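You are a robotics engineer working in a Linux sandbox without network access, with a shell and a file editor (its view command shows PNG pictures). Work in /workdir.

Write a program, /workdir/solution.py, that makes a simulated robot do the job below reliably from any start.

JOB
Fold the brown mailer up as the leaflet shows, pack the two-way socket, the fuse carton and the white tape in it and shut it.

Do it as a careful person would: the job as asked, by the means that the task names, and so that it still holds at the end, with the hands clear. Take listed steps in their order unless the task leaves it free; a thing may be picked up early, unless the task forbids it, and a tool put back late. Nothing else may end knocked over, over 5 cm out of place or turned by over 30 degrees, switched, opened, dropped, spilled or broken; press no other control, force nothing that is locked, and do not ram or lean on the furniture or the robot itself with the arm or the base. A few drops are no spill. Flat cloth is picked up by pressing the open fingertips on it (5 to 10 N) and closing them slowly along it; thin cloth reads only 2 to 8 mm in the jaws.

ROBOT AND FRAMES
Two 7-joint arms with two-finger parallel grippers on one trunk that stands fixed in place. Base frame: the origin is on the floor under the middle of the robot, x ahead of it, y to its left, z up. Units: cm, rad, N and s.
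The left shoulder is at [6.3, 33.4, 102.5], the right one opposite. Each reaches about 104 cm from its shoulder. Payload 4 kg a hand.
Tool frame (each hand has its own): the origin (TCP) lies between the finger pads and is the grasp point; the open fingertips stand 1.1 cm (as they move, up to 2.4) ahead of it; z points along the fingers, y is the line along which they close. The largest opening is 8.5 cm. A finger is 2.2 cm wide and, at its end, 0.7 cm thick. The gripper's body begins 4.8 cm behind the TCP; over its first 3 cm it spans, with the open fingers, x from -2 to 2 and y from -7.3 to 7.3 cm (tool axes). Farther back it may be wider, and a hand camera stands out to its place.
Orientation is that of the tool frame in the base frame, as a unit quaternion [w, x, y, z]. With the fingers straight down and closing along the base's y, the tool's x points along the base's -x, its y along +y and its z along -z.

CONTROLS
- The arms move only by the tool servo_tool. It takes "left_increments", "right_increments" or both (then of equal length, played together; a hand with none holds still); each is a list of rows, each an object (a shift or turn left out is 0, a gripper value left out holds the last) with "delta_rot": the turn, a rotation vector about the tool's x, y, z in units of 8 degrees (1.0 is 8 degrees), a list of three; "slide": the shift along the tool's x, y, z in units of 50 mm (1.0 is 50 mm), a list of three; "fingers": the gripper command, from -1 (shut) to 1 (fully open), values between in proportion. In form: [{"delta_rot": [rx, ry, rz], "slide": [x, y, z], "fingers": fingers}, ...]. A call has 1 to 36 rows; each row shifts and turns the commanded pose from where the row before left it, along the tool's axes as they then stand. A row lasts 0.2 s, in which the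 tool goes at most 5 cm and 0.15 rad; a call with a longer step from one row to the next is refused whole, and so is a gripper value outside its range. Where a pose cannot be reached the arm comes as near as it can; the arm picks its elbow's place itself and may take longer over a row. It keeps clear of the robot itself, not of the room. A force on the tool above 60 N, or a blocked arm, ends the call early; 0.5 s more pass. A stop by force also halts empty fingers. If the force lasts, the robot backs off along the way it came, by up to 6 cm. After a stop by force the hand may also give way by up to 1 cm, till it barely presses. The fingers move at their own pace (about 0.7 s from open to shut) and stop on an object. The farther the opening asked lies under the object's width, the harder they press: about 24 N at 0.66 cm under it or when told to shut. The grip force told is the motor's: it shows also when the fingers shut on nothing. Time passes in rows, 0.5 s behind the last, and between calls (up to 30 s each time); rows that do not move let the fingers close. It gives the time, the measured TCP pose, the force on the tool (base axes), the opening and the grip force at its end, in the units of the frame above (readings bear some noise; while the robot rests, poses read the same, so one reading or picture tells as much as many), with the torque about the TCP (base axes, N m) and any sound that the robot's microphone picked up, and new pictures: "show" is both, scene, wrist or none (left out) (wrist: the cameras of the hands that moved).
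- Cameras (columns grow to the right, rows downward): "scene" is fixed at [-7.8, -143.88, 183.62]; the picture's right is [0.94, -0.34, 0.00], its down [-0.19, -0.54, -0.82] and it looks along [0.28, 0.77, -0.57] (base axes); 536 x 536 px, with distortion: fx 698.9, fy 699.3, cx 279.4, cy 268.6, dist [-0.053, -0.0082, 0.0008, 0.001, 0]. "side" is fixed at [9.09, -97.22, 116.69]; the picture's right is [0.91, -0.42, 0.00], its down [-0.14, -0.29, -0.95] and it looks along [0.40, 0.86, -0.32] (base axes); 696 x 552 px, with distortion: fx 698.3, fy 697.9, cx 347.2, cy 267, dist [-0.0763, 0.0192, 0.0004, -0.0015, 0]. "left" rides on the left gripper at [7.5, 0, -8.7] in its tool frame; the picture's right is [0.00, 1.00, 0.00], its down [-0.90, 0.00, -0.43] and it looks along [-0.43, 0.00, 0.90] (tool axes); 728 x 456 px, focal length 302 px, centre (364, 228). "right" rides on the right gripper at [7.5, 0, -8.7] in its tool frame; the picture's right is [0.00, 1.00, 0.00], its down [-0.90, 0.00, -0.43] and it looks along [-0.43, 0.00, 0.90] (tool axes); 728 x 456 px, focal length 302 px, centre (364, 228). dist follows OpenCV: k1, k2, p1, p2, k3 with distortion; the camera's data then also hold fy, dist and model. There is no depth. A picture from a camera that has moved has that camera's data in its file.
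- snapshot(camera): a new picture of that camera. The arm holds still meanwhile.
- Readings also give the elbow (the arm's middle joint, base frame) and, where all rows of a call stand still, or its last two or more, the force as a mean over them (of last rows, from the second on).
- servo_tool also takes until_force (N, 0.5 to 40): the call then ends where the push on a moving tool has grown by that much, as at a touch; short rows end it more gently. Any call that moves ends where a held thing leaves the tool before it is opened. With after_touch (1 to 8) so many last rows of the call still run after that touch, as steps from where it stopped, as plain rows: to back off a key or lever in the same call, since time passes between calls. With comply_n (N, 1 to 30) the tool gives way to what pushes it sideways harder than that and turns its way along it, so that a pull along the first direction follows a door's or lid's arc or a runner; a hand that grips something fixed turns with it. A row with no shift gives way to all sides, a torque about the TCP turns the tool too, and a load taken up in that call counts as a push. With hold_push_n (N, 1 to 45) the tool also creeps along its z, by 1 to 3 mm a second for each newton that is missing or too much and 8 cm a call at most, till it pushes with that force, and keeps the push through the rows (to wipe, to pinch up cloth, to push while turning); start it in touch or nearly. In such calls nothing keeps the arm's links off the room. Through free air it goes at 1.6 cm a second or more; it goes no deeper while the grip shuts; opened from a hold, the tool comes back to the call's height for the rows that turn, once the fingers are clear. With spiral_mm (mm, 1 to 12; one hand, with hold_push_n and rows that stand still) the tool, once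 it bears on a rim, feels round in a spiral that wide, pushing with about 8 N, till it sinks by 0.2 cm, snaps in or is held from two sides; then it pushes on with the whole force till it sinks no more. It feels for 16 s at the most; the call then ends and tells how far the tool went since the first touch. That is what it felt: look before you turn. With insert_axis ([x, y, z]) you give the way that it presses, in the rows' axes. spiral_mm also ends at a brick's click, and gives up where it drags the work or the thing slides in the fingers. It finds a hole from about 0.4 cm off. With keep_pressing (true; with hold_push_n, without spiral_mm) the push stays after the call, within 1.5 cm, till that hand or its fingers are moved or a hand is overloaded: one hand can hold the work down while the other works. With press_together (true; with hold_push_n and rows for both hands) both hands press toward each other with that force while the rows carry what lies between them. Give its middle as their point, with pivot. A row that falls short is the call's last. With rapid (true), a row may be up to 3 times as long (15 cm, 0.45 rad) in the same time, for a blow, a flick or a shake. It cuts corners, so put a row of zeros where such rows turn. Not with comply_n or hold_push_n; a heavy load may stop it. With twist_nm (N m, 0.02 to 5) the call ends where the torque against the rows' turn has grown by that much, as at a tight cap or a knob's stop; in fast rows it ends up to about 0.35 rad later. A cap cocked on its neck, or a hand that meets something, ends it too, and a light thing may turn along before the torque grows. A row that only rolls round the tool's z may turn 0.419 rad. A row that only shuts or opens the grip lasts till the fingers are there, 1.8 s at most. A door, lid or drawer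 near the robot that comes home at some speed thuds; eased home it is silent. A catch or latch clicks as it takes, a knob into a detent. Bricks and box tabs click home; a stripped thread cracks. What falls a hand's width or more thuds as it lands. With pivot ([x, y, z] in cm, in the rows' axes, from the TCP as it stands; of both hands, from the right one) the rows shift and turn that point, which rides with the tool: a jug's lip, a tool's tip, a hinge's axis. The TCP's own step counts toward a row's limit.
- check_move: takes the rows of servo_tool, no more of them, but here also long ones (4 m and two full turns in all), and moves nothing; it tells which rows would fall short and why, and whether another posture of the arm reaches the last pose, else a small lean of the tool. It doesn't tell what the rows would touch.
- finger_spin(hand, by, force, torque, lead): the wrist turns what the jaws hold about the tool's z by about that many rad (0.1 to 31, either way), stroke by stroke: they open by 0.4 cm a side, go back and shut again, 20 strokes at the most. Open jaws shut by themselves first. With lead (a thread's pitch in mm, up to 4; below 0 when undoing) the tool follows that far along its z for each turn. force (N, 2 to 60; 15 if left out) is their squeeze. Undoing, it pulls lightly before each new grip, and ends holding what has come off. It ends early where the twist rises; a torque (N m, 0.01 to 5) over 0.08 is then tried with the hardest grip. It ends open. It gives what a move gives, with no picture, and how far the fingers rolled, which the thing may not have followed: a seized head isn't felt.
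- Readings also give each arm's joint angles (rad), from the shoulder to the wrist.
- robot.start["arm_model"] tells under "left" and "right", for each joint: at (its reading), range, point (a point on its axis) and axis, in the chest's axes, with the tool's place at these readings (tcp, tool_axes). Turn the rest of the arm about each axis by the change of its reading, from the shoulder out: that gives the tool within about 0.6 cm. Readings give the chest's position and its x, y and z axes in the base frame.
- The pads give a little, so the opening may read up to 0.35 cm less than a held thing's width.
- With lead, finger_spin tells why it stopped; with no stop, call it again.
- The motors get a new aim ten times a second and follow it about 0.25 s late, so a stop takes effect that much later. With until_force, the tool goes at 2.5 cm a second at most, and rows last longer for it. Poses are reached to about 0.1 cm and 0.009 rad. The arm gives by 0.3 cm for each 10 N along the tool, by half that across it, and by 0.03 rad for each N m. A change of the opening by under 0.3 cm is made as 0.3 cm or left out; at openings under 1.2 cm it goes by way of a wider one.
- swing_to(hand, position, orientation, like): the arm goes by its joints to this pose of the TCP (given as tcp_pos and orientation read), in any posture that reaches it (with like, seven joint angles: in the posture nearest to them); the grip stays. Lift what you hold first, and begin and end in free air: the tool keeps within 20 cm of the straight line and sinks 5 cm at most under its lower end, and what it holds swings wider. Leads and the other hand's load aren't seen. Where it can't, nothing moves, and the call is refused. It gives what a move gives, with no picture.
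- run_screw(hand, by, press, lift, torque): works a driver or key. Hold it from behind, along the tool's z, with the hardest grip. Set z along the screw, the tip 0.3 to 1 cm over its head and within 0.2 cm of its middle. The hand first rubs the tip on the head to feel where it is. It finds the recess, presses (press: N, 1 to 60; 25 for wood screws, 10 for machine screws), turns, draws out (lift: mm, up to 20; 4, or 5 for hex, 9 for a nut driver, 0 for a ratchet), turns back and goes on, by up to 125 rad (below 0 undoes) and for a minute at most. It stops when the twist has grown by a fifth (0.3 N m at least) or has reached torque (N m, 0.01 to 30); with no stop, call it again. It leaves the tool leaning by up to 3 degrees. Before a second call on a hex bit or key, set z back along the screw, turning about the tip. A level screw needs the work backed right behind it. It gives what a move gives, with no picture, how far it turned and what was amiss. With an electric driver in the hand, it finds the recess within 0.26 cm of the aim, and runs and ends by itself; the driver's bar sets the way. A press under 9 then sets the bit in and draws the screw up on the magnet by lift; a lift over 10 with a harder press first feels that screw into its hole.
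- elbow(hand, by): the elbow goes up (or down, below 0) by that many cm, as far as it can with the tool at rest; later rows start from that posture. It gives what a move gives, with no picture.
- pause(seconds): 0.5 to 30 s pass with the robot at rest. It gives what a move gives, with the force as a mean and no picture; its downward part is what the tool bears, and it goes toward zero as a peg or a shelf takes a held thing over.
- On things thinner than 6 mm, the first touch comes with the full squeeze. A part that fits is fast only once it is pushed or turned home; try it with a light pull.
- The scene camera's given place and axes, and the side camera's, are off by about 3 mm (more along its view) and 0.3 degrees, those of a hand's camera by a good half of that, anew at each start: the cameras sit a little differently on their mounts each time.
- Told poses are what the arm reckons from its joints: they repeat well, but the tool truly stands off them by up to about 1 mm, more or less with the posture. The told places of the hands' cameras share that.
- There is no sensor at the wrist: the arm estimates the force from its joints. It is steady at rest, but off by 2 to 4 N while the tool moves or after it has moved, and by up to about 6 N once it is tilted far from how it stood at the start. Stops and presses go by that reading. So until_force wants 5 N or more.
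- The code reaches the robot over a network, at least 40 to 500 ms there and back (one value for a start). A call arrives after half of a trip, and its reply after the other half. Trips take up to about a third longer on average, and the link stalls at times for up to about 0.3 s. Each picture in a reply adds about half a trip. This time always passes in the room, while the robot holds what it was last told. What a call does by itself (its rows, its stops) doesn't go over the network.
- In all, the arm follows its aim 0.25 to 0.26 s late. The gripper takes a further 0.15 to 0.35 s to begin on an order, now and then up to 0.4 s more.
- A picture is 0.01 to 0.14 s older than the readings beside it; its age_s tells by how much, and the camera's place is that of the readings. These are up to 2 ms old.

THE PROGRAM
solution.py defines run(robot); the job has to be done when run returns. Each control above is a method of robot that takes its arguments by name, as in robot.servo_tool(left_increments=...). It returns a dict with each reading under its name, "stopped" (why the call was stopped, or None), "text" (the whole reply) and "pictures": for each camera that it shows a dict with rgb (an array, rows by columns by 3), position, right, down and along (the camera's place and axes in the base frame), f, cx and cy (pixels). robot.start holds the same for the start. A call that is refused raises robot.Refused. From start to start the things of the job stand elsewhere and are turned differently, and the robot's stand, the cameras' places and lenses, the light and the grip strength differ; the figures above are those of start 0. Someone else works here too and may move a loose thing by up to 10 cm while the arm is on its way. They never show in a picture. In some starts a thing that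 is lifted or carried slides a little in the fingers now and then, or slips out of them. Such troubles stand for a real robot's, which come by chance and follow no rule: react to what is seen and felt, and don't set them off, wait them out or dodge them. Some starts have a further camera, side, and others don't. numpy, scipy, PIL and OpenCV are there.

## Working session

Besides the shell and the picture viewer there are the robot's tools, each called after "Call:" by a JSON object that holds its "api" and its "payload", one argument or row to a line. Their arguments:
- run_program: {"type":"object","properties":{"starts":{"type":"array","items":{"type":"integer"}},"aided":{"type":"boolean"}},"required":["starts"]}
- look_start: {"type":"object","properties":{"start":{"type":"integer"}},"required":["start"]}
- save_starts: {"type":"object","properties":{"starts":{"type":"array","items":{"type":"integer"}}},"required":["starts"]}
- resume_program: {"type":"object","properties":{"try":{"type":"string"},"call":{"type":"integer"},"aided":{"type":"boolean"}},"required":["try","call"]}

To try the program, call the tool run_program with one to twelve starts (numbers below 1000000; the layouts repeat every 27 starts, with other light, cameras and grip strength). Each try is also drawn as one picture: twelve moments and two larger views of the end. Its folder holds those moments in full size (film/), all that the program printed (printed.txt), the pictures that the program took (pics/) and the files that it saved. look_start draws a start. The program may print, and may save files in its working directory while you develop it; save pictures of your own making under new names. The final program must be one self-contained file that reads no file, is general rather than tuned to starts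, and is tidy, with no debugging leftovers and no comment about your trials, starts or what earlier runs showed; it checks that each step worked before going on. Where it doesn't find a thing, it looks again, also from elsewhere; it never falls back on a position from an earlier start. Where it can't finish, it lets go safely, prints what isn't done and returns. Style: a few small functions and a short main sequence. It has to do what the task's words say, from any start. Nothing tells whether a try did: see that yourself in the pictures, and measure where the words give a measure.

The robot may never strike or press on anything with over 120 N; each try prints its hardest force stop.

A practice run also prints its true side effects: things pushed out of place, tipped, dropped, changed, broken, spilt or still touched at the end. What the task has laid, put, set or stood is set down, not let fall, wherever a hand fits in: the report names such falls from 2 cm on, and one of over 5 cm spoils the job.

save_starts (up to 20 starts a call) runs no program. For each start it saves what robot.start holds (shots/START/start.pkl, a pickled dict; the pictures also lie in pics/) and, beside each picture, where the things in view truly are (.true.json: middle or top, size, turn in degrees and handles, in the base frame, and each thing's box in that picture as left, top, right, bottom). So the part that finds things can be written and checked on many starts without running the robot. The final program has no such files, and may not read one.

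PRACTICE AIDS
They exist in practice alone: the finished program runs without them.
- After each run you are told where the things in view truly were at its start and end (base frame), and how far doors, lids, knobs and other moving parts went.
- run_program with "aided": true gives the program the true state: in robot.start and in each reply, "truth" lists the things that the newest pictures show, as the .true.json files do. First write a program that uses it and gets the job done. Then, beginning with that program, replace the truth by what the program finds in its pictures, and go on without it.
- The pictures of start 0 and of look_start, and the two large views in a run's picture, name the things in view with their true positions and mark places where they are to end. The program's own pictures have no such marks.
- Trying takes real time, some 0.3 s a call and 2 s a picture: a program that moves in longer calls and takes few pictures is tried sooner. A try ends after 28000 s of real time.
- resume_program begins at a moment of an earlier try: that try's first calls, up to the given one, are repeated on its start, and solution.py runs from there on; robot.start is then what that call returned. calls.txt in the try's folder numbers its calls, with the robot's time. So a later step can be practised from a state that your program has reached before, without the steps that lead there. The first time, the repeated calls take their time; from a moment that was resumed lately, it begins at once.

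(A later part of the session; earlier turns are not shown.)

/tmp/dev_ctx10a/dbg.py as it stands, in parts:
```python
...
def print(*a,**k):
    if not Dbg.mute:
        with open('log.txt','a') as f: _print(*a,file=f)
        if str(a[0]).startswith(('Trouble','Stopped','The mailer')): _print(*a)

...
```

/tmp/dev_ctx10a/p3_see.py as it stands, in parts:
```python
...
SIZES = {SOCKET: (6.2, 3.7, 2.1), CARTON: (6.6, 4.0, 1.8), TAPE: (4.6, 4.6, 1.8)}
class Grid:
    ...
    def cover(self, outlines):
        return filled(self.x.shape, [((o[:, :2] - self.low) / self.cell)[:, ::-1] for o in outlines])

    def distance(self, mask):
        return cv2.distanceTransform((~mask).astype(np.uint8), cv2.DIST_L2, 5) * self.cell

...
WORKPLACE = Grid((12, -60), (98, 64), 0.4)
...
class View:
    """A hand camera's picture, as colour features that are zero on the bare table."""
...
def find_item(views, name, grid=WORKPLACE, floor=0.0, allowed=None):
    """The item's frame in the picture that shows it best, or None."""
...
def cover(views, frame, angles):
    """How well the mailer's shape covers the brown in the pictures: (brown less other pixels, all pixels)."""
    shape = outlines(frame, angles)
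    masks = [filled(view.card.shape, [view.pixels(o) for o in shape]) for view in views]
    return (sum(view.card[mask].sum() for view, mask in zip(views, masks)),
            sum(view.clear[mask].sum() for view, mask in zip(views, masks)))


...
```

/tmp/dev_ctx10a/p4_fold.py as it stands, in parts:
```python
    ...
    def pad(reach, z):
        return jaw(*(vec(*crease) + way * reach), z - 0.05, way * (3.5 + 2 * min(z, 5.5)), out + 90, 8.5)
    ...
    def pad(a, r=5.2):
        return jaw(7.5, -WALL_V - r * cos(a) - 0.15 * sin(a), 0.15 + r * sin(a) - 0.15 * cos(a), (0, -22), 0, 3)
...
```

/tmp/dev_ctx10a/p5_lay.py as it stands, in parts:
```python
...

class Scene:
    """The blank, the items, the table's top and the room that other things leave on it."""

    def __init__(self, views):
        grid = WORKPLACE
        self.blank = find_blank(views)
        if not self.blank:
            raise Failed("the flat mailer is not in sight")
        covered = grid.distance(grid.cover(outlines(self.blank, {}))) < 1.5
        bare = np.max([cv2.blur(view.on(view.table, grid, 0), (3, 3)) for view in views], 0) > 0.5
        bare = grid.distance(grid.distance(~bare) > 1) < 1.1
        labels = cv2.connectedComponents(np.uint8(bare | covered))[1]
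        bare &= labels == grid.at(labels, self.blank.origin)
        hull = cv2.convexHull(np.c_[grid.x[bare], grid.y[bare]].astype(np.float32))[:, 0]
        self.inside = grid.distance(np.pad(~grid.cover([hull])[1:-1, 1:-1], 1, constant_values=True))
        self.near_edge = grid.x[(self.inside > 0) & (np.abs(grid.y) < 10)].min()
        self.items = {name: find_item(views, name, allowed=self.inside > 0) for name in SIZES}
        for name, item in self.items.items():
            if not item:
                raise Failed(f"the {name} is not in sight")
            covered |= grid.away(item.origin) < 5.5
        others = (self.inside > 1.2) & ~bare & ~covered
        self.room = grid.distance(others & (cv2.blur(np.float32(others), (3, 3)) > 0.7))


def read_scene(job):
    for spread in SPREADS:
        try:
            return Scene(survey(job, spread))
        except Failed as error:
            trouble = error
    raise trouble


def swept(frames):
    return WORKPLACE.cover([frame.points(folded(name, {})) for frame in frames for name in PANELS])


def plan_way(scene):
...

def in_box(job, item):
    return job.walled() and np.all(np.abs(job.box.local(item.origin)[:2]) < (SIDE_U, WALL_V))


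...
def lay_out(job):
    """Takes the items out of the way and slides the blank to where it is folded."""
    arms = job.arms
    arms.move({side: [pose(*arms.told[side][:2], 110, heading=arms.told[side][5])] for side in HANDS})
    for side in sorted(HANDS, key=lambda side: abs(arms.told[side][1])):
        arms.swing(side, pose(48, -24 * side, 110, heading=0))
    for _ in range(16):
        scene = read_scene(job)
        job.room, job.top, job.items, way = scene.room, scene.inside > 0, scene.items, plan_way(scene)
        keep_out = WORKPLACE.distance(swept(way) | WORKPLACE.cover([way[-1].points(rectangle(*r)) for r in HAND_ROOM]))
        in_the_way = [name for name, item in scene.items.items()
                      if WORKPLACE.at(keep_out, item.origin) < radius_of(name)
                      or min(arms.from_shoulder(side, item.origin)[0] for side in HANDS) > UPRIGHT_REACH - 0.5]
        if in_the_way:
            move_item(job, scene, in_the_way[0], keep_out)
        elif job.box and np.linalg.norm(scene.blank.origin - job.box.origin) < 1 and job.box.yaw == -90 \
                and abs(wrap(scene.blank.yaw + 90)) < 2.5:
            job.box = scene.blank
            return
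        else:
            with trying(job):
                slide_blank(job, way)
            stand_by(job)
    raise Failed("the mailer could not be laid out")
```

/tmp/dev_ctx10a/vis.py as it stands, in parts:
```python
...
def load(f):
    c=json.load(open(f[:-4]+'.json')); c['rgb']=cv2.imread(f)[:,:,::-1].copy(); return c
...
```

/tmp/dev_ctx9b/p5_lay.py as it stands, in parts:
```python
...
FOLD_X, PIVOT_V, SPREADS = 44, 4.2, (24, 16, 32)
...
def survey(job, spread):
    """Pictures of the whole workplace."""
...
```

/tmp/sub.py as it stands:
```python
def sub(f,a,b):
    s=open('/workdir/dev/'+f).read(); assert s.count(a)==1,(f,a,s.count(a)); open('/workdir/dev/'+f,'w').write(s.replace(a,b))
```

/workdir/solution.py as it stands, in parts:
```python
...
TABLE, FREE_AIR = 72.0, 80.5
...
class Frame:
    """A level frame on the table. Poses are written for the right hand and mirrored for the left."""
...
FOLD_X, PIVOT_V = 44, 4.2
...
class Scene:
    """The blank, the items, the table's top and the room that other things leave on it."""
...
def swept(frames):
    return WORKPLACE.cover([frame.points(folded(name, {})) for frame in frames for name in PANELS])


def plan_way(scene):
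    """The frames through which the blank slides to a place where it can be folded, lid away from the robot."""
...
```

View /workdir/runs/068_start100/film.png

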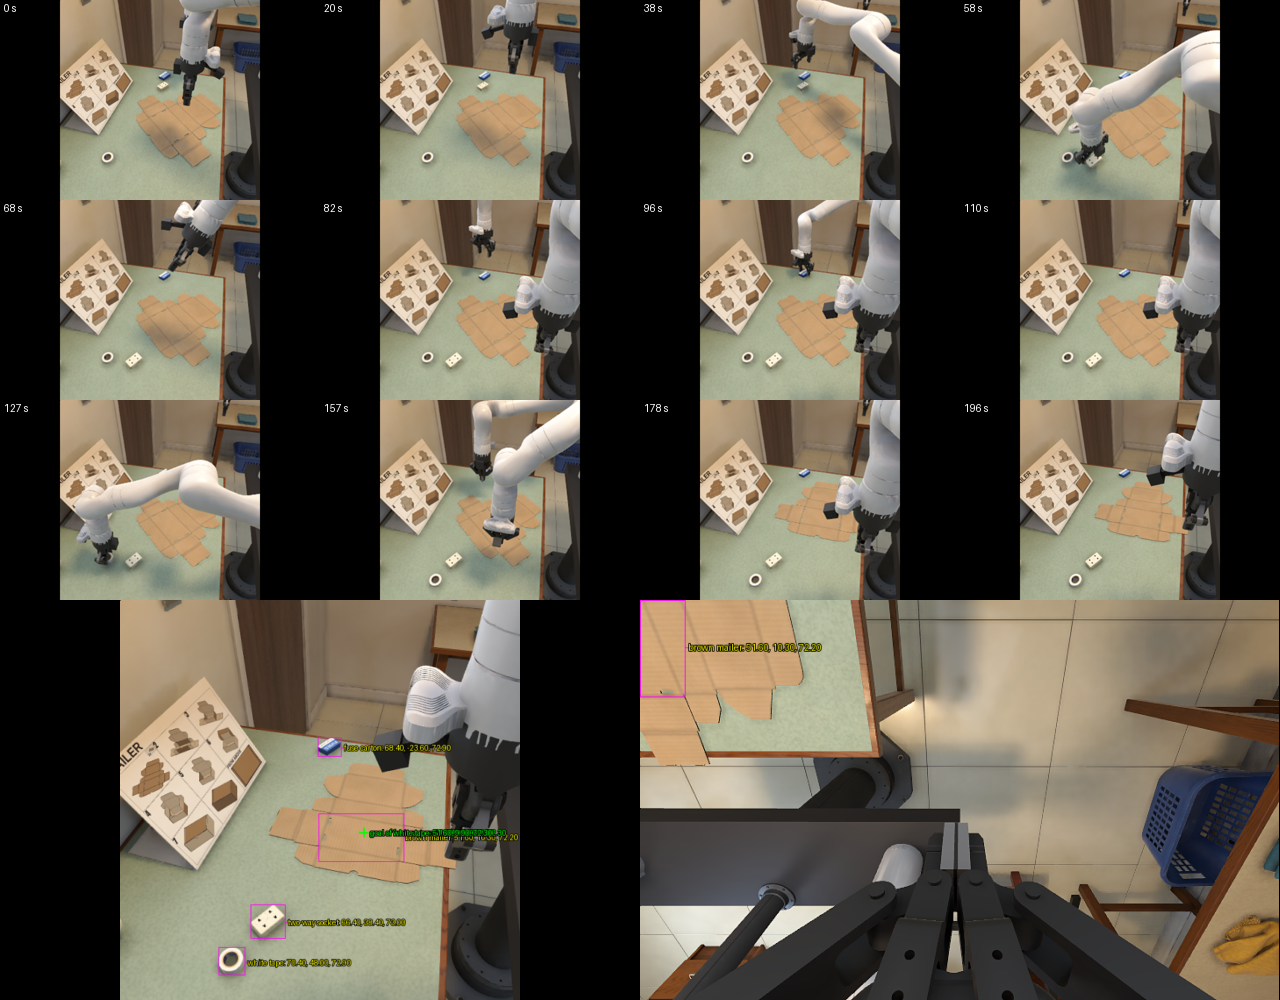

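```bash
cd /workdir; ls runs/068_start100/pics; cat dev/ev.py; cat dev/p3b_job.py; head -60 runs/068_start100/calls.txt | tr '\n' ';'
```

```text
000_left.json
000_left.png
000_right.json
000_right.png
000_scene.json
000_scene.png
000_side.json
000_side.png
007_right.json
007_right.png
008_left.json
008_left.png
010_right.json
010_right.png
011_left.json
011_left.png
019_left.json
019_left.png
035_right.json
035_right.png
036_left.json
036_left.png
039_right.json
039_right.png
040_left.json
040_left.png
048_right.json
048_right.png
063_right.json
063_right.png
064_left.json
064_left.png
066_right.json
066_right.png
067_left.json
067_left.png
075_left.json
075_left.png
090_right.json
090_right.png
091_left.json
091_left.png
093_right.json
093_right.png
094_left.json
094_left.png
100_right.json
100_right.png
101_left.json
101_left.png
113_right.json
113_right.png
114_left.json
114_left.png
116_right.json
116_right.png
117_left.json
117_left.png
import sys,time; sys.path.insert(0,'/workdir/dev')
from data import *
exec(''.join(open('/workdir/dev/'+f).read() for f in('p1_motion.py','p2_model.py','p3_see.py')))
np.set_printoptions(precision=2,suppress=True,linewidth=200)
import json
def pic(p):
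    c=json.load(open(p+'.json')); c={k:np.array(v) if isinstance(v,list) else v for k,v in c.items()}; c['rgb']=cv2.imread(p+'.png')[...,::-1]; return c


# ---------------------------------------------------------------- acting and checking

SLACK, LID_SLACK, SPREADS = 20, 7, (24, 16, 32)


class Job:
    """The hands, the items, the mailer's frame and the angles at which its creases were last seen."""

    def __init__(self, robot):
        self.robot, self.arms = robot, Arms(robot)
        self.box, self.room, self.top, self.items, self.angles, self.held = None, None, None, {}, {}, {}

    def angle(self, name):
        return self.angles.get(name, 0)

    def walled(self):
        return self.angle(("outer", -1)) > 70

    def shift_box(self, by):
        self.box = Frame(*(self.box.origin + by), self.box.yaw)

    def go(self, side, *poses, **options):
        return self.arms.go(side, *[self.box.place(side, p) for p in poses], **options)

    def both(self, ways, **options):
        return self.arms.move({side: [self.box.place(side, p) for p in way] for side, way in ways.items()}, **options)

    def view(self, side):
        picture = self.robot.snapshot(camera=HANDS[side])["pictures"][HANDS[side]]
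        return View(picture, self.arms.reading(side, "width"))

    def look(self):
        """Pictures of the mailer from both sides."""
        eye = pose(17, 5, 30, (35, 0), 0) if self.walled() else pose(21, 0, 28, (18, 0), 0)
        for side in HANDS:
            self.park(side, None)
        self.both({side: [pose(27, -3, 20, heading=0), eye] for side in HANDS})
        views = [self.view(side) for side in HANDS]
        self.arms.settle()
        self.both({side: [pose(27, -3, 20, heading=0)] for side in HANDS})
        return views

    def wait(self, seconds):
        self.arms.note(self.robot.pause(seconds=seconds))

    def hold(self, side, p, depth=1.6, via=()):
        """Presses the card onto the table, without a sideways push."""
        touch = shifted(p, dz=CARD + 1.1 * sin(np.hypot(*p[3:5])))
        self.go(side, *via, shifted(touch, dz=8), shifted(touch, dz=0.8))
        self.held[side] = touch
        self.go(side, shifted(touch, dz=-depth), step=0.6)
        push = self.arms.reading(side, "force")
        self.arms.go(side, shifted(self.arms.told[side], *0.06 * push[:2]))

    def let_go(self, side, height=8):
        touch = self.held.pop(side)
        touch[6] = min(1.2 * touch[6], 8.5)
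        self.go(side, touch, shifted(touch, dz=1.5), shifted(touch, dz=height))

    def park(self, side, heading, opening=0):
        """Takes a hand out beside the box, where it has room to turn."""
        now = self.box.unplace(side, self.arms.told[side])
        self.go(side, pose(27, now[1], max(now[2], 10), now[3:5] * (0.5, 0), min(now[5], 245), now[6]),
                pose(27, -3, 12, (0, 0), np.clip(now[5], 150, 240), opening))
        self.arms.unflip(side)
        if heading is not None:
            self.go(side, pose(27, -3, 12, (0, 0), heading, opening))


def stand_by(job):
    job.arms.move({side: [pose(38, -46 * side, 104, heading=0)] for side in HANDS})
    job.arms.settle()


def survey(job, spread):
    """Pictures of the whole workplace."""
    views = []
    for x, lean in ((48, 0), (55, -28)):
        job.arms.move({side: [pose(x, -spread * side, 110, (lean, 0), 0)] for side in HANDS})
        views += [job.view(side) for side in HANDS]
    stand_by(job)
    return views


def set_down(job, side, p, gap=1.0):
    """Lowers what is held until it stands, and lets go of it. False if it was lost on the way."""
    arms = job.arms
    width = float(arms.reading(side, "width"))
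    if not arms.go(side, shifted(p, dz=-0.1), step=0.4, carrying=True, until_force=7):
        p = arms.told[side]
    kept = "left the tool" not in str(arms.reply["stopped"])
    arms.go(side, *[shifted(p, opening=min(width + gap, 8.5))] * 5)
    arms.go(side, shifted(arms.told[side], dz=4), step=1.5)
    return kept


def clear_hands(job):
    """Sets down or lets go of whatever the hands have, and draws them back."""
    for side in HANDS:
        now, width = job.arms.told[side], float(job.arms.reading(side, "width"))
        with suppress(Failed, job.robot.Refused):
            if side in job.held:
                job.let_go(side)
            elif now[6] == 0 and width > 2:
                set_down(job, side, vec(*now[:2], TABLE + 0.8, *now[3:]))
            else:
                now = shifted(now, opening=min(width + 1.5, 8.5) if width > 0.15 else 0)
                job.arms.go(side, now, now, now, shifted(now, *(-6 * axes_of(now)[:, 2] + (0, 0, 3))), step=1.5)


@contextmanager
def trying(job):
    """Ends a step that goes wrong with the hands clear, so that it can be looked at and tried again."""
    try:
        yield
    except (Failed, job.robot.Refused) as trouble:
        print("Trouble:", trouble)
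        clear_hands(job)


def find_mailer(job, wanted):
    """The mailer's frame and the angles of its creases, seen from close by or else from high up."""
    def fitted(guess):
        frame, seen = fit_mailer(views, job.box, guess, [*{"lid": 0, **wanted}])
        return *cover(views, frame, seen), frame, seen
    hoped = {**job.angles, **wanted}
    lids = job.angle("lid"), hoped.get("lid", 0)
    for look in (job.look, lambda: survey(job, SPREADS[0])):
        views = look()
        fit = fitted(hoped)
        score, area, frame, seen = fit if bent(fit[3], wanted) else max(fit, fitted(job.angles), key=lambda f: f[0])
        report(job, frame, seen, wanted, score / area, bent(seen, wanted))  #dev
        if score > (0.6 if job.walled() else 0.8) * area and min(lids) - 35 < seen["lid"] < max(lids) + 35:
            return frame, seen
    raise Failed("the mailer does not lie as it should")


def bent(seen, wanted):
    return all(seen[name] > angle - (LID_SLACK if name == "lid" else SLACK)
               for name, angle in wanted.items() if angle > 45)


def stands_as(job, wanted):
    """Looks at the mailer and notes where it is. True if its folds stand at the wanted angles."""
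    frame, seen = find_mailer(job, wanted)
    if not job.walled() or np.linalg.norm(frame.origin - job.box.origin) > 0.7 or abs(frame.yaw - job.box.yaw) > 2.5:
        job.box = frame
    Dbg.box = job.box  #dev
    job.angles = {**job.angles, **wanted} if bent(seen, wanted) else seen
    return bent(seen, wanted)


def fold(job, action, wanted, *side):
    """Does a step until it is seen to be done. One that was cut short is always given a second go."""
    for attempt in range(3):
        finished = False
        with trying(job):
            action(job, *side)
            finished = True
        if stands_as(job, wanted) and (finished or attempt):
            return
    raise Failed("the card does not stay as it should")
1 1.6 s servo_tool;2 10.4 s swing_to;3 19.8 s swing_to;4 20.7 s servo_tool;5 20.9 s snapshot;6 21.1 s snapshot;7 22.9 s servo_tool;8 23.1 s snapshot;9 23.3 s snapshot;10 25.9 s servo_tool;11 27.5 s swing_to;12 29.0 s swing_to;13 38.4 s servo_tool;14 39.5 s servo_tool;15 39.6 s snapshot;16 40.9 s servo_tool;17 42.8 s servo_tool;18 45.4 s servo_tool;19 46.7 s servo_tool;20 52.7 s servo_tool;21 54.8 s servo_tool;22 57.1 s servo_tool;23 58.4 s servo_tool;24 59.6 s servo_tool;25 63.5 s servo_tool;26 66.5 s servo_tool;27 66.7 s snapshot;28 66.9 s snapshot;29 68.5 s servo_tool;30 68.7 s snapshot;31 69.0 s snapshot;32 72.1 s servo_tool;33 73.1 s swing_to;34 74.7 s swing_to;35 82.2 s servo_tool;36 83.3 s servo_tool;37 83.5 s snapshot;38 84.7 s servo_tool;39 86.6 s servo_tool;40 88.9 s servo_tool;41 90.2 s servo_tool;42 91.7 s servo_tool;43 93.8 s servo_tool;44 95.8 s servo_tool;45 97.1 s servo_tool;46 98.4 s servo_tool;47 102.2 s servo_tool;48 104.8 s servo_tool;49 104.9 s snapshot;50 105.2 s snapshot;51 106.8 s servo_tool;52 107.0 s snapshot;53 107.3 s snapshot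;54 109.8 s servo_tool;55 111.0 s swing_to;56 112.0 s swing_to;57 119.1 s servo_tool;58 120.3 s servo_tool;59 120.4 s snapshot;60 121.8 s servo_tool;
```

```bash
cd /workdir; cat > dev/sc100.py <<'E'
import sys; sys.path.insert(0,'/workdir')
import json, numpy as np, cv2, importlib
import solution as S
from solution import *
np.set_printoptions(precision=2,suppress=True,linewidth=200)
def pic(p):
    c=json.load(open(p+'.json')); c={k:np.array(v) if isinstance(v,list) else v for k,v in c.items()}; c['rgb']=cv2.imread(p+'.png')[...,::-1]; return c
R='/workdir/runs/068_start100/pics/'
ims=[]
for names in (['090_right','091_left','093_right','094_left'],['113_right','114_left','116_right','117_left']):
    views=[View(pic(R+n),0.0) for n in names]
    sc=Scene(views)
    print(sc.blank.origin, sc.blank.yaw, sc.near_edge, {k:v.origin for k,v in sc.items.items()})
    start=sc.blank
    print('least', sc.room[swept([start])].min())
    places = sc.near_edge + np.r_[7.4, 8, 13.5:max(FOLD_X + 3 - sc.near_edge, 0):0.5]
    print([(round(x,1), round(float(sc.room[swept([Frame(x,0,TABLE,-90)])].min()),2)) for x in places])
    im=np.zeros(sc.room.shape+(3,),np.uint8)
    im[sc.inside>0]=(60,100,60); im[swept([start])]=(60,120,180); im[sc.room==0]=(0,0,255)
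    try:
        way=plan_way(sc); print('way', way[-1].origin, len(way)); m=swept(way); im[m&(im[...,2]<100)]=(150,100,100)
    except Failed as e: print(e)
    ims.append(cv2.resize(im[::-1,::-1],None,fx=2,fy=2,interpolation=0))
cv2.imwrite('/tmp/o.png',np.hstack(ims)); print(ims[0].shape)
E
python3 dev/sc100.py; cat dev/p3_see.py
```

```text
[56.4 16.3 72. ] 139.0 32.0 {'two-way socket': array([66.5, 38.7, 72. ]), 'fuse carton': array([ 68.4, -23.2,  72. ]), 'white tape': array([70.5, 48.4, 72. ])}
least 10.0
[(np.float64(39.4), 18.64), (np.float64(40.0), 17.92), (np.float64(45.5), 12.32), (np.float64(46.0), 11.92), (np.float64(46.5), 11.44)]
way [45.5 -0.  72. ] 48
[51.75 10.55 72.  ] -179.6 22.8 {'two-way socket': array([66.5, 38.7, 72. ]), 'fuse carton': array([ 68.4, -23.2,  72. ]), 'white tape': array([70.5, 48.4, 72. ])}
least 1.75752
[(np.float64(30.2), 0.0), (np.float64(30.8), 0.0), (np.float64(36.3), 0.0), (np.float64(36.8), 0.0), (np.float64(37.3), 0.0), (np.float64(37.8), 0.0), (np.float64(38.3), 0.0), (np.float64(38.8), 0.0), (np.float64(39.3), 0.0), (np.float64(39.8), 0.0), (np.float64(40.3), 0.0), (np.float64(40.8), 0.0), (np.float64(41.3), 0.0), (np.float64(41.8), 0.0), (np.float64(42.3), 0.0), (np.float64(42.8), 0.0), (np.float64(43.3), 0.0), (np.float64(43.8), 0.8), (np.float64(44.3), 1.2), (np.float64(44.8), 1.6), (np.float64(45.3), 2.0), (np.float64(45.8), 2.8), (np.float64(46.3), 3.2), (np.float64(46.8), 3.6)]
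there is no room to fold the mailer
(430, 620, 3)


# ---------------------------------------------------------------- seeing

SOCKET, CARTON, TAPE = "two-way socket", "fuse carton", "white tape"
SIZES = {SOCKET: (6.2, 3.7, 2.1), CARTON: (6.6, 4.0, 1.8), TAPE: (4.6, 4.6, 1.8)}


class Grid:
    """Square cells over a part of the table: x along the rows, y along the columns."""

    def __init__(self, low, high, cell):
        self.low, self.cell = vec(*low), cell
        self.x, self.y = np.mgrid[low[0]:high[0]:cell, low[1]:high[1]:cell]

    def points(self, height):
        return np.dstack([self.x, self.y, np.full(self.x.shape, TABLE + height)])

    def at(self, values, point):
        cell = np.clip(np.round((vec(*point[:2]) - self.low) / self.cell), 0, vec(*values.shape) - 1)
        return values[tuple(cell.astype(int))]

    def cover(self, outlines):
        return filled(self.x.shape, [((o[:, :2] - self.low) / self.cell)[:, ::-1] for o in outlines])

    def distance(self, mask):
        return cv2.distanceTransform((~mask).astype(np.uint8), cv2.DIST_L2, 5) * self.cell

    def away(self, point):
        return np.hypot(self.x - point[0], self.y - point[1])


WORKPLACE = Grid((12, -60), (98, 64), 0.4)


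def filled(shape, outlines):
    mask = np.zeros(shape, np.uint8)
    for outline in outlines:
        cv2.fillPoly(mask, [np.round(np.clip(outline, -5e3, 5e3) * 16).astype(np.int32)], 1, shift=4)
    return mask > 0


class View:
    """A hand camera's picture, as colour features that are zero on the bare table."""

    def __init__(self, picture, opening):
        self.camera = picture
        r, g, b = np.log(picture["rgb"].astype(np.float32) + 8).transpose(2, 0, 1)
        down, across = np.indices(r.shape) - vec(picture["cy"], picture["cx"])[:, None, None]
        above_fingers = down < 17 + np.maximum(np.abs(across) - 20 - 14 * opening, 0) / 2
        self.clear = np.float32(above_fingers | (np.abs(across) < 10.5 * opening - 2) & (down < 150))
        green = cv2.GaussianBlur(g - (r + b) / 2, (0, 0), 2)
        lit = (self.clear > 0) & (g > np.log(35))
        table = lit & (green > np.percentile(green[lit], 88) - 0.025)
        green, red, pale, blue = (f - np.median(f[table]) for f in (green, r - g, b + r - g, b - r))
        self.table = np.float32(lit & (green > -0.04) & (np.abs(red) < 0.09))
        self.card = np.clip(np.minimum((red - 0.12) / 0.07, (0.38 - red) / 0.03), -1, 1) * self.clear
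        self.look = np.dstack([np.clip(pale, -1.2, 1.2), np.clip(2 * blue - 0.5, 0, 1)]) * self.clear[..., None]

    def pixels(self, points):
        offset = points - self.camera["position"]
        depth = np.maximum(offset @ self.camera["along"], 0.5)
        return np.stack([self.camera[centre] + self.camera["f"] * (offset @ self.camera[axis]) / depth
                         for centre, axis in (("cx", "right"), ("cy", "down"))], -1)

    def on(self, feature, grid, height, outside=0):
        return cv2.remap(feature, self.pixels(grid.points(height)).astype(np.float32), None, cv2.INTER_LINEAR,
                         borderValue=outside)


def item_template(name, yaw, cell):
    """How an item's top looks in View.look."""
    length, width, _ = SIZES[name]
    count = int((length / 2 + 1.3) / cell)
    x, y = np.mgrid[-count:count + 1, -count:count + 1] * cell
    u, v = x * cos(yaw) + y * sin(yaw), y * cos(yaw) - x * sin(yaw)
    radius, blue = np.hypot(u, v), 0 * u
    outside = radius - width / 2 if name == TAPE else np.maximum(np.abs(u) - length / 2, np.abs(v) - width / 2)
    if name == SOCKET:
        pale = np.where(np.hypot(np.abs(u) - 1.38, np.abs(v) - 0.9) < 0.3, -0.8, 0.45)
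    elif name == CARTON:
        letters = (np.abs(u) < 2.6) & (np.abs(v - 0.75) < 0.6)
        pale, blue = np.where(v < -0.5, 0.65, 0.2 + 0.25 * letters), (v > -0.5) * (0.9 - 0.55 * letters)
    else:
        pale = np.where(radius < 1.35, -0.8, 0.55)
    pale, blue = np.where(outside < 0, pale, -0.25 * np.exp(-2 * np.abs(outside))), blue * (outside < 0)
    return cv2.GaussianBlur(np.dstack([pale, blue]).astype(np.float32), (0, 0), 0.13 / cell)


def match_item(view, name, grid, yaws, floor=0.0, allowed=None):
    """The best (score, x, y, yaw) of an item in a part of a picture."""
    seen = cv2.GaussianBlur(view.on(view.look, grid, floor + SIZES[name][2]), (0, 0), 0.13 / grid.cell)
    seen += np.random.default_rng(0).normal(0, 0.03, seen.shape).astype(np.float32)
    best = (0, 0, 0, 0)
    for yaw in yaws[:1] if name == TAPE else yaws:
        template = item_template(name, yaw, grid.cell)
        score = np.pad(cv2.matchTemplate(seen, template, cv2.TM_CCOEFF_NORMED), len(template) // 2)
        if allowed is not None:
            score *= allowed
        cell = np.unravel_index(score.argmax(), score.shape)
        best = max(best, (score[cell], grid.x[cell], grid.y[cell], yaw))
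    return best


def find_item(views, name, grid=WORKPLACE, floor=0.0, allowed=None):
    """The item's frame in the picture that shows it best, or None."""
    found = [(0.6, None, None, None)]
    for view in views:
        _, x, y, yaw = match_item(view, name, grid, np.arange(0, 360, 12), floor, allowed)
        close = Grid((x - 6, y - 6), (x + 6, y + 6), 0.1)
        best = match_item(view, name, close, yaw + np.arange(-10, 11, 2), floor)
        rivals = [match_item(view, other, close, best[3] + vec(0, 180), floor, close.away(best[1:3]) < 1.5)
                  for other in SIZES if other != name]
        if best > max(rivals):
            found.append(best)
    _, x, y, yaw = max(found, key=lambda match: match[0])
    return None if x is None else Frame(x, y, TABLE + floor, yaw)


def outlines(frame, angles):
    """The faces of all panels, in the base frame."""
    return [frame.points(folded(name, angles, z=z)) for name in PANELS for z in (0, CARD)]


def cover(views, frame, angles):
    """How well the mailer's shape covers the brown in the pictures: (brown less other pixels, all pixels)."""
    shape = outlines(frame, angles)
    masks = [filled(view.card.shape, [view.pixels(o) for o in shape]) for view in views]
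    return (sum(view.card[mask].sum() for view, mask in zip(views, masks)),
            sum(view.clear[mask].sum() for view, mask in zip(views, masks)))


def fit_mailer(views, frame, angles, free=()):
    """The frame and the angles of the free creases at which the mailer's shape fits the pictures best."""
    def changed(by):
        return (Frame(*(frame.origin + (*by[:2], 0)), frame.yaw + 4 * by[2]),
                {**angles, **{name: angles.get(name, 0) + 12 * turn for name, turn in zip(free, by[3:])}})

    def score(by):
        return cover(views, *changed(by))[0] - 15 * np.abs(by[3:]).sum()
    units = np.eye(3 + len(free))
    by, best = 0 * units[0], -np.inf
    for step, ways in [(0.8, units), (0.4, units), (6.4, units[3:]), (3.2, units[3:]), (1.6, units[3:]),
                       *[(0.8 / 2 ** i, units) for i in range(5)]]:
        while True:
            near = [by, *(by + step * ways), *(by - step * ways)]
            top, trial = max(zip(map(score, near), near), key=lambda pair: pair[0])
            if top <= best:
                break
            by, best = trial, top
    return changed(by)


def find_blank(views):
    """The frame of the flat blank, or None."""
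    grid, best = WORKPLACE, (-np.inf,)
    brown = sum(view.on(view.card, grid, CARD) for view in views)
    brown /= np.maximum(sum(view.on(view.clear, grid, CARD) for view in views), 1)
    patch = Grid((-32, -32), (32.1, 32.1), grid.cell)
    for yaw in range(-180, 180, 4):
        inside = patch.cover(outlines(Frame(0, 0, 0, yaw), {}))
        kernel = 2 * np.float32(inside) - (patch.distance(inside) < 2)
        score = cv2.filter2D(brown, -1, kernel, borderType=cv2.BORDER_CONSTANT)
        cell = np.unravel_index(score.argmax(), score.shape)
        best = max(best, (score[cell], grid.x[cell], grid.y[cell], yaw))
    frame, _ = fit_mailer(views, Frame(*best[1:3], TABLE, best[3]), {})
    score, area = cover(views, frame, {})
    return frame if score > 0.7 * area else None
```

View /tmp/o.png

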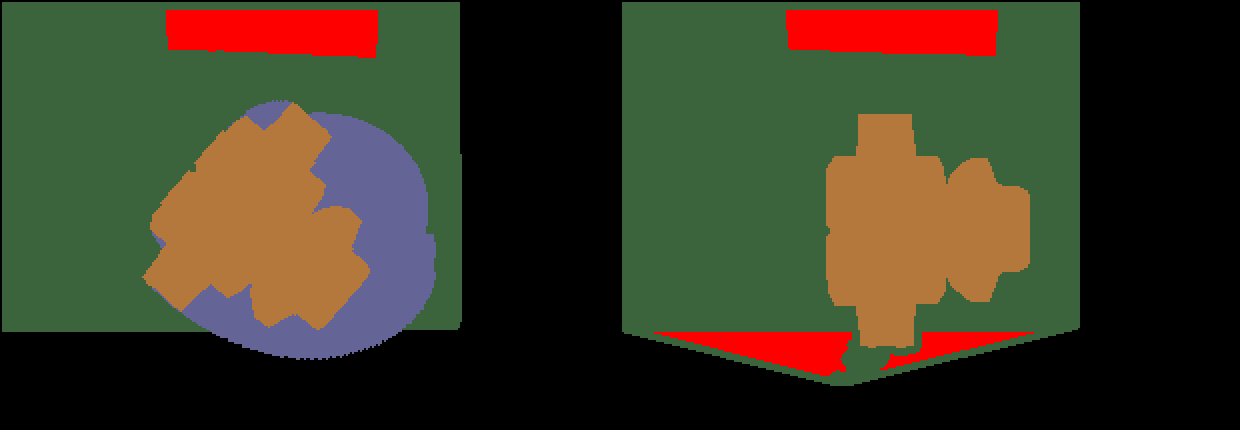

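```bash
cd /workdir; cat /tmp/sub.py; grep -n "job.top\|\.top\b" dev/p*.py; cat dev/p7_main.py; cat dev/p6_pack.py
```

```text
def sub(f,a,b):
    s=open('/workdir/dev/'+f).read(); assert s.count(a)==1,(f,a,s.count(a)); open('/workdir/dev/'+f,'w').write(s.replace(a,b))
dev/p3b_job.py:13:        self.box, self.room, self.top, self.items, self.angles, self.held = None, None, None, {}, {}, {}
dev/p5_lay.py:211:        job.room, job.top, job.items, way = scene.room, scene.inside > 0, scene.items, plan_way(scene)
dev/p6_pack.py:75:        item = item or find_item(survey(job, spread), name, allowed=job.top)


# ---------------------------------------------------------------- the job

def ears(name, angle):
    return {(name, side): angle for side in HANDS}


def side_wall(side):
    return {(name, side): 90 for name in ("outer", "top", "inner")}


STEPS = [
    ("lay the blank out", lay_out),
    ("fold the front wall", fold, fold_front, {"front": 89, **ears("front ear", -20)}),
    ("fold the back wall", fold, fold_back, {"back": 89, ("wing", -1): 14, **ears("back ear", -22)}),
    ("fold the right ears", fold, fold_ears, {"front": 82, ("front ear", 1): 88, ("back ear", 1): 88}, 1),
    ("fold the left ears", fold, fold_ears, {"front": 80, ("front ear", -1): 88, ("back ear", -1): 88}, -1),
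    ("square the walls up", fold, square_up, {"front": 89, ("wing", -1): -4, "lid": -12}),
    ("fold the right wall", fold, fold_side, side_wall(1), 1),
    ("fold the left wall", fold, fold_side, side_wall(-1), -1),
    ("place the box", fold, place_box, {}),
    *[(f"pack the {name}", pack, name) for name in SIZES],
    ("fold the tuck flap", fold, fold_tuck, {"tuck": 63, "lid": 0}),
    ("fold the right wing", fold, fold_wing, {("wing", 1): 92}, 1),
    ("fold the left wing", fold, fold_wing, {("wing", -1): 92}, -1),
    ("shut the lid", fold, shut_lid, {"lid": 90, "tuck": 90}),
    ("draw the hands back", stand_by)]


def run(robot):
    job = Job(robot)
    begin(job)  #dev
    for done, (_, step, *arguments) in enumerate(STEPS):
        try:
            step(job, *arguments)
        except Exception as trouble:
            clear_hands(job)
            print(f"Stopped: {trouble}. Not done: {', '.join(name for name, *_ in STEPS[done:])}.")
            return
    print("The mailer is folded, packed and shut.")


# ---------------------------------------------------------------- packing

SLOTS = {SOCKET: 1, CARTON: -1, TAPE: 0}
STAGE, FRONT_V, OVER_WALL = (22, -6), -11.5, 8.3


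def around(point, half):
    return Grid(vec(*point[:2]) - half, vec(*point[:2]) + half, 0.25)


def held_squarely(job, side, name):
    return abs(job.arms.reading(side, "width") - SIZES[name][1]) < 0.6 and np.hypot(*job.arms.told[side][3:5]) < 3


def offset_in_hand(job, side, name):
    """How far the held item stands off the fingers' middle toward the camera, from how much table it hides."""
    hand, view, along = job.arms.told[side], job.view(side), np.arange(0.5, 7, 0.1)
    columns, rows = np.int32(view.pixels(hand[:3] + (0, 0, 0.35) + np.outer(along, axes_of(hand)[:, 0]))).T
    offset = along[0] + 0.1 * np.sum(view.table[rows, columns] < 0.5) - SIZES[name][0] / 2
    print('in hand', name, f'{offset:.2f}', Dbg.T and (vec(*Dbg.T[name]['centre']) - job.arms.measured(side)[:3]) @ axes_of(hand))  #dev
    return np.clip(offset, -1.5, 1.5) if abs(offset) > 0.7 else 0


def carry_to_stage(job, side, inside):
    """Takes the held item to a free place beside the box, low over the table."""
    now = job.box.unplace(side, job.arms.told[side])
    u, v, low = now[:3]
    if inside:
        way = [(u, v, OVER_WALL + 1), (u, FRONT_V, OVER_WALL + 1), (u, FRONT_V, low), (STAGE[0], FRONT_V, low)]
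    else:
        way = [(u, STAGE[1], low) if u > STAGE[0] else (STAGE[0] + 3, v, low)]
    return job.go(side, *[vec(*point, *now[3:]) for point in [*way, (*STAGE, low)]], step=2, carrying=True)


def put_in(job, side, name):
    """Sets the held item down in the box. If it is not held squarely, it is set down beside the box instead."""
    inside, square = in_box(job, job.items[name]), held_squarely(job, side, name)
    u, offset, way = 2.8 * side * SLOTS[name], 0, []
    if not (inside and square):
        if not carry_to_stage(job, side, inside):
            return False
        if not square:
            set_down(job, side, shifted(job.arms.told[side], dz=-CARRY), 1.6)
            return False
        offset, low, high = offset_in_hand(job, side, name), CARRY + GRIP_Z[name], OVER_WALL + GRIP_Z[name]
        way = [pose(*STAGE, low, heading=240), pose(15, FRONT_V + offset, low, heading=255),
               *[pose(u, v + offset, z, heading=270) for v, z in ((FRONT_V, low), (FRONT_V, high), (0.3, high))]]
    goal = pose(u, 0.3 + offset, CARD + GRIP_Z[name], heading=270)
    if not job.go(side, *way, shifted(goal, dz=2.3), step=3.2, carrying=True):
        return False
    return set_down(job, side, job.box.place(side, goal), 0.8 if SLOTS[name] else 0.6)


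def push_aside(job, side, name):
    """Makes room for the next item, stopping short of where the lid's wing comes."""
    def fingers(u, z):
        return pose(side * SLOTS[name] * u, 0.3, z, heading=270)
    job.go(side, fingers(0, 5), fingers(-1, 5), fingers(-1, 1))
    job.go(side, fingers(6.2 - SIZES[name][1], 1), fingers(1.5, 1), step=0.6)


def look_for(job, side, name):
    """The item's frame, seen from over the box or else from high over the table."""
    now = job.box.unplace(side, job.arms.told[side])
    job.go(side, vec(*now[:2], 14, *now[3:]))
    if np.hypot(*now[:2]) > 14 or now[5] < 200:
        job.park(side, None)
    job.go(side, pose(0, 1.5, 14, heading=270, opening=6))
    view = job.view(side)
    job.park(side, None)
    item = find_item([view], name, around(job.box.origin, 22), CARD)
    for spread in SPREADS:
        item = item or find_item(survey(job, spread), name, allowed=job.top)
    if not item:
        raise Failed(f"the {name} is not in sight")
    return item


def lies_well(job, name, item):
    """Whether an item lies in the box, clear of where the lid's flaps come."""
    length, width = vec(*SIZES[name][:2]) / 2
    corners = rectangle(-length, length, -width, width)
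    u, v, _ = job.box.local(Frame(*item.origin, job.box.yaw if name == TAPE else item.yaw).points(corners)).T
    return np.abs(u).max() < 8.3 and -5 < v.min() and v.max() < 6.5


def pack(job, name):
    job.room = np.minimum(job.room, WORKPLACE.distance(WORKPLACE.cover(outlines(job.box, job.angles))))
    for _ in range(7):
        item, laid = job.items[name], False
        side = min(HANDS, key=lambda side: job.arms.from_shoulder(side, item.origin)[0])
        if in_box(job, item):
            side = min(HANDS, key=lambda side: abs(hover_in_box(job, side, name, item)[5]))
        with trying(job):
            job.park(side, None, 6)
            laid = pick(job, side, name, [job.box.points((side * STAGE[0], STAGE[1], 0))]) and put_in(job, side, name)
            if laid and SLOTS[name]:
                push_aside(job, side, name)
        job.items[name] = look_for(job, side, name)
        stands_as(job, {})
        if (laid or not SLOTS[name]) and lies_well(job, name, job.items[name]):
            return
    raise Failed(f"the {name} could not be packed")
```

```bash
cd /workdir; for s in 101 102 103 104 105 106 107 108 109; do echo "== $s"; cat runs/068_start$s/printed.txt | cut -c1-200; tail -1 runs/068_start$s/calls.txt; done
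python3 - <<'E'
import cv2,numpy as np
ims=[cv2.imread(f'/workdir/runs/068_start{s}/film.png')[600:,120:520] for s in range(101,110)]
ims.append(0*ims[0])
cv2.imwrite('/tmp/o.png',np.vstack([np.hstack(ims[:5]),np.hstack(ims[5:])]))
E
```

```text
== 101
The mailer is folded, packed and shut.
522 1533.3 s swing_to
== 102
The mailer is folded, packed and shut.
578 1746.4 s swing_to
== 103
The mailer is folded, packed and shut.
501 1363.1 s swing_to
== 104
The mailer is folded, packed and shut.
520 1375.2 s swing_to
== 105
The mailer is folded, packed and shut.
502 1426.5 s swing_to
== 106
The mailer is folded, packed and shut.
500 1425.3 s swing_to
== 107
The mailer is folded, packed and shut.
501 1369.5 s swing_to
== 108
The mailer is folded, packed and shut.
499 1415.5 s swing_to
== 109
The mailer is folded, packed and shut.
509 1398.1 s swing_to
```

View /tmp/o.png

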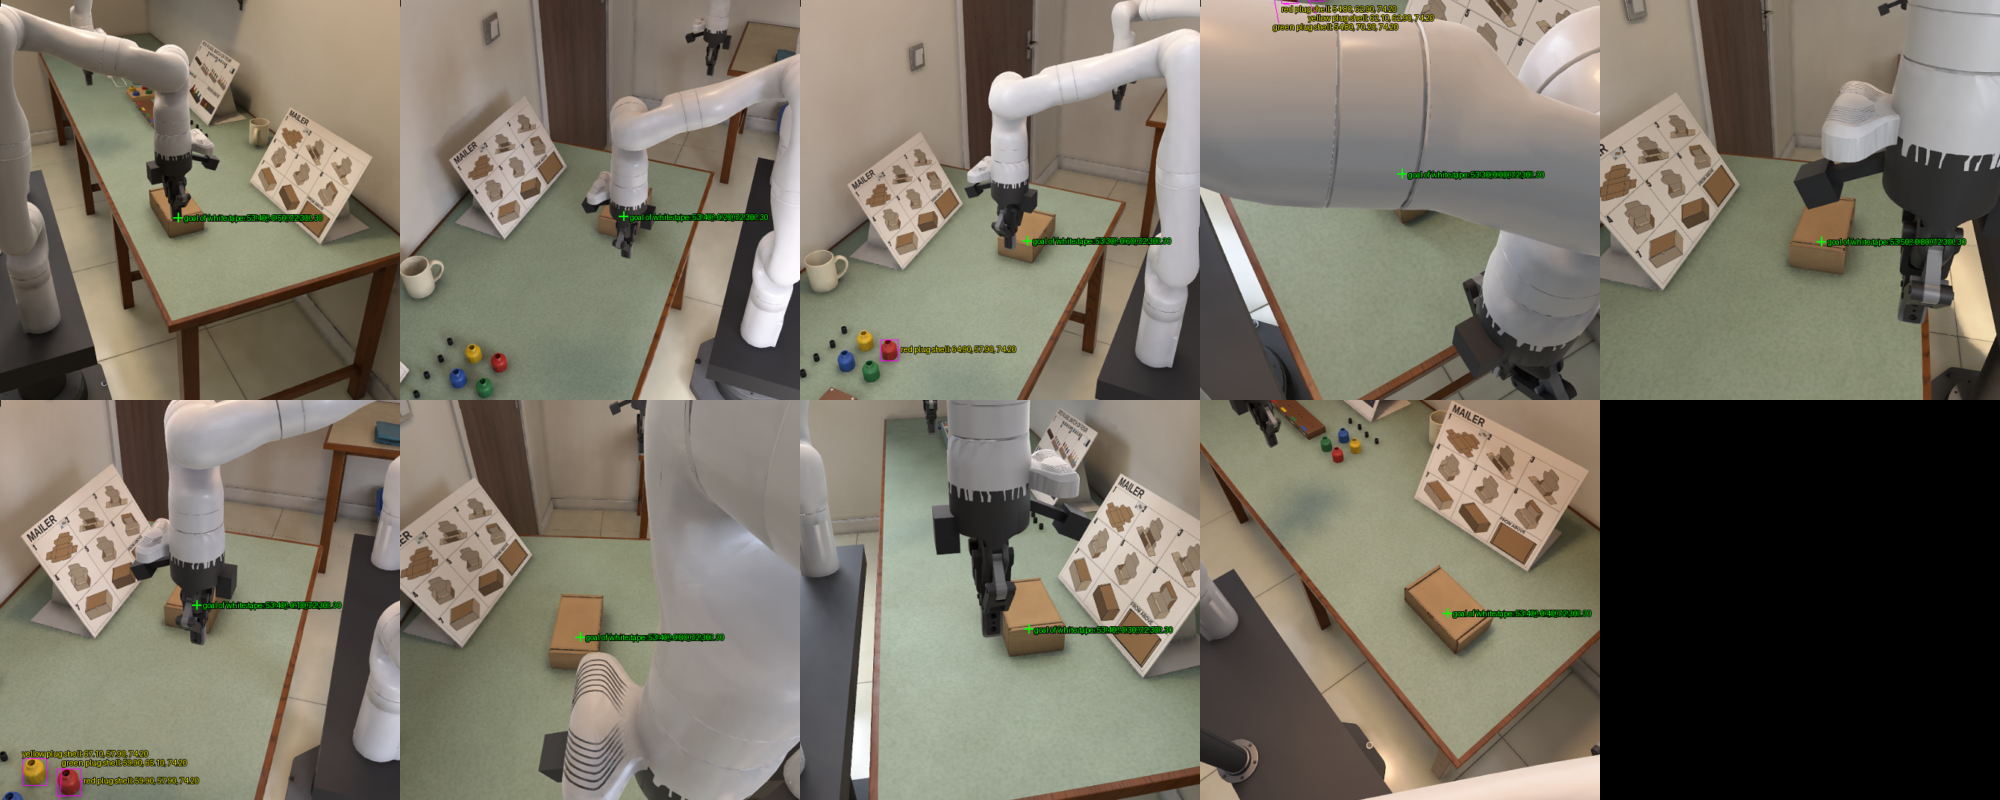

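```bash
cd /workdir; python3 - <<'E'
exec(open('/tmp/sub.py').read())
sub('p5_lay.py','''class Scene:
    """The blank, the items, the table's top and the room that other things leave on it."""

    def __init__(self, views):
''','''def top_around(bare):
    """The table's top, spanned by the large patches of it that lie bare."""
    grid = WORKPLACE
    labels = cv2.connectedComponents(np.uint8(bare))[1]
    large = bare & (np.bincount(labels.ravel())[labels] * grid.cell ** 2 > 150)
    return grid.cover([cv2.convexHull(np.c_[grid.x[large], grid.y[large]].astype(np.float32))[:, 0]])


class Scene:
    """The blank, the items, the table's top (unless it is known) and the room that other things leave on it."""

    def __init__(self, views, top):
''')
sub('p5_lay.py','''        hull = cv2.convexHull(np.c_[grid.x[bare], grid.y[bare]].astype(np.float32))[:, 0]
        self.inside = grid.distance(np.pad(~grid.cover([hull])[1:-1, 1:-1], 1, constant_values=True))
        self.near_edge = grid.x[(self.inside > 0) & (np.abs(grid.y) < 10)].min()
        self.items = {name: find_item(views, name, allowed=self.inside > 0) for name in SIZES}
''','''        self.top = top_around(bare) if top is None else top
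        self.inside = grid.distance(np.pad(~self.top[1:-1, 1:-1], 1, constant_values=True))
        self.near_edge = grid.x[self.top & (np.abs(grid.y) < 10)].min()
        self.items = {name: find_item(views, name, allowed=self.top) for name in SIZES}
''')
sub('p5_lay.py','''def read_scene(job):
    for spread in SPREADS:
        try:
            return Scene(survey(job, spread))
        except Failed as error:
            trouble = error
    raise trouble


''','')
sub('p5_lay.py','''def in_box(job, item):
''','''def read_scene(job):
    """The scene and the blank's way through it, seen from one place after another until there is one."""
    for spread in SPREADS:
        try:
            scene = Scene(survey(job, spread), job.top)
            return scene, plan_way(scene)
        except Failed as error:
            trouble = error
    raise trouble


def in_box(job, item):
''')
sub('p5_lay.py','''        scene = read_scene(job)
        job.room, job.top, job.items, way = scene.room, scene.inside > 0, scene.items, plan_way(scene)
''','''        scene, way = read_scene(job)
        job.room, job.top, job.items = scene.room, scene.top, scene.items
''')
E
dev/final; sed -i 's/sc=Scene(views)/sc=Scene(views,None)/' dev/sc100.py; python3 dev/sc100.py
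cat > dev/ends.py <<'E'
import sys,glob,cv2,numpy as np,re
ims=[]
for d in sorted(glob.glob(f'/workdir/runs/{sys.argv[1]}_start*'),key=lambda d:int(d.split('start')[-1])):
    row=[]
    for h in('left','right'):
        f=sorted(glob.glob(d+f'/pics/*_{h}.png'),key=lambda f:int(f.split('/')[-1].split('_')[0]))[-1]
        row.append(cv2.imread(f)[40:290,234:494])
    im=np.hstack(row).copy(); cv2.putText(im,d.split('start')[-1],(3,18),0,.6,(0,255,255),2); ims.append(im)
    t=open(d+'/printed.txt').read().strip().splitlines(); c=open(d+'/calls.txt').read().strip().splitlines()
    print(d.split('/')[-1],c[-1],'|',' / '.join(l[:110] for l in t))
while len(ims)%3: ims.append(0*ims[0])
cv2.imwrite('/tmp/e.png',np.vstack([np.hstack(ims[i:i+3]) for i in range(0,len(ims),3)]))
E
python3 dev/ends.py 068 | head -1
```

```text
[56.4 16.3 72. ] 139.0 32.0 {'two-way socket': array([66.5, 38.7, 72. ]), 'fuse carton': array([ 68.4, -23.2,  72. ]), 'white tape': array([70.5, 48.4, 72. ])}
least 10.0
[(np.float64(39.4), 18.64), (np.float64(40.0), 17.92), (np.float64(45.5), 12.32), (np.float64(46.0), 11.92), (np.float64(46.5), 11.44)]
way [45.5 -0.  72. ] 48
[51.75 10.55 72.  ] -179.6 32.0 {'two-way socket': array([66.5, 38.7, 72. ]), 'fuse carton': array([ 68.4, -23.2,  72. ]), 'white tape': array([70.5, 48.4, 72. ])}
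least 12.400001
[(np.float64(39.4), 18.8), (np.float64(40.0), 18.0), (np.float64(45.5), 12.4), (np.float64(46.0), 12.0), (np.float64(46.5), 11.6)]
way [45.5 -0.  72. ] 38
(430, 620, 3)
068_start100 100 195.9 s servo_tool | Stopped: there is no room to fold the mailer. Not done: lay the blank out, fold the front wall, fold the back 
```

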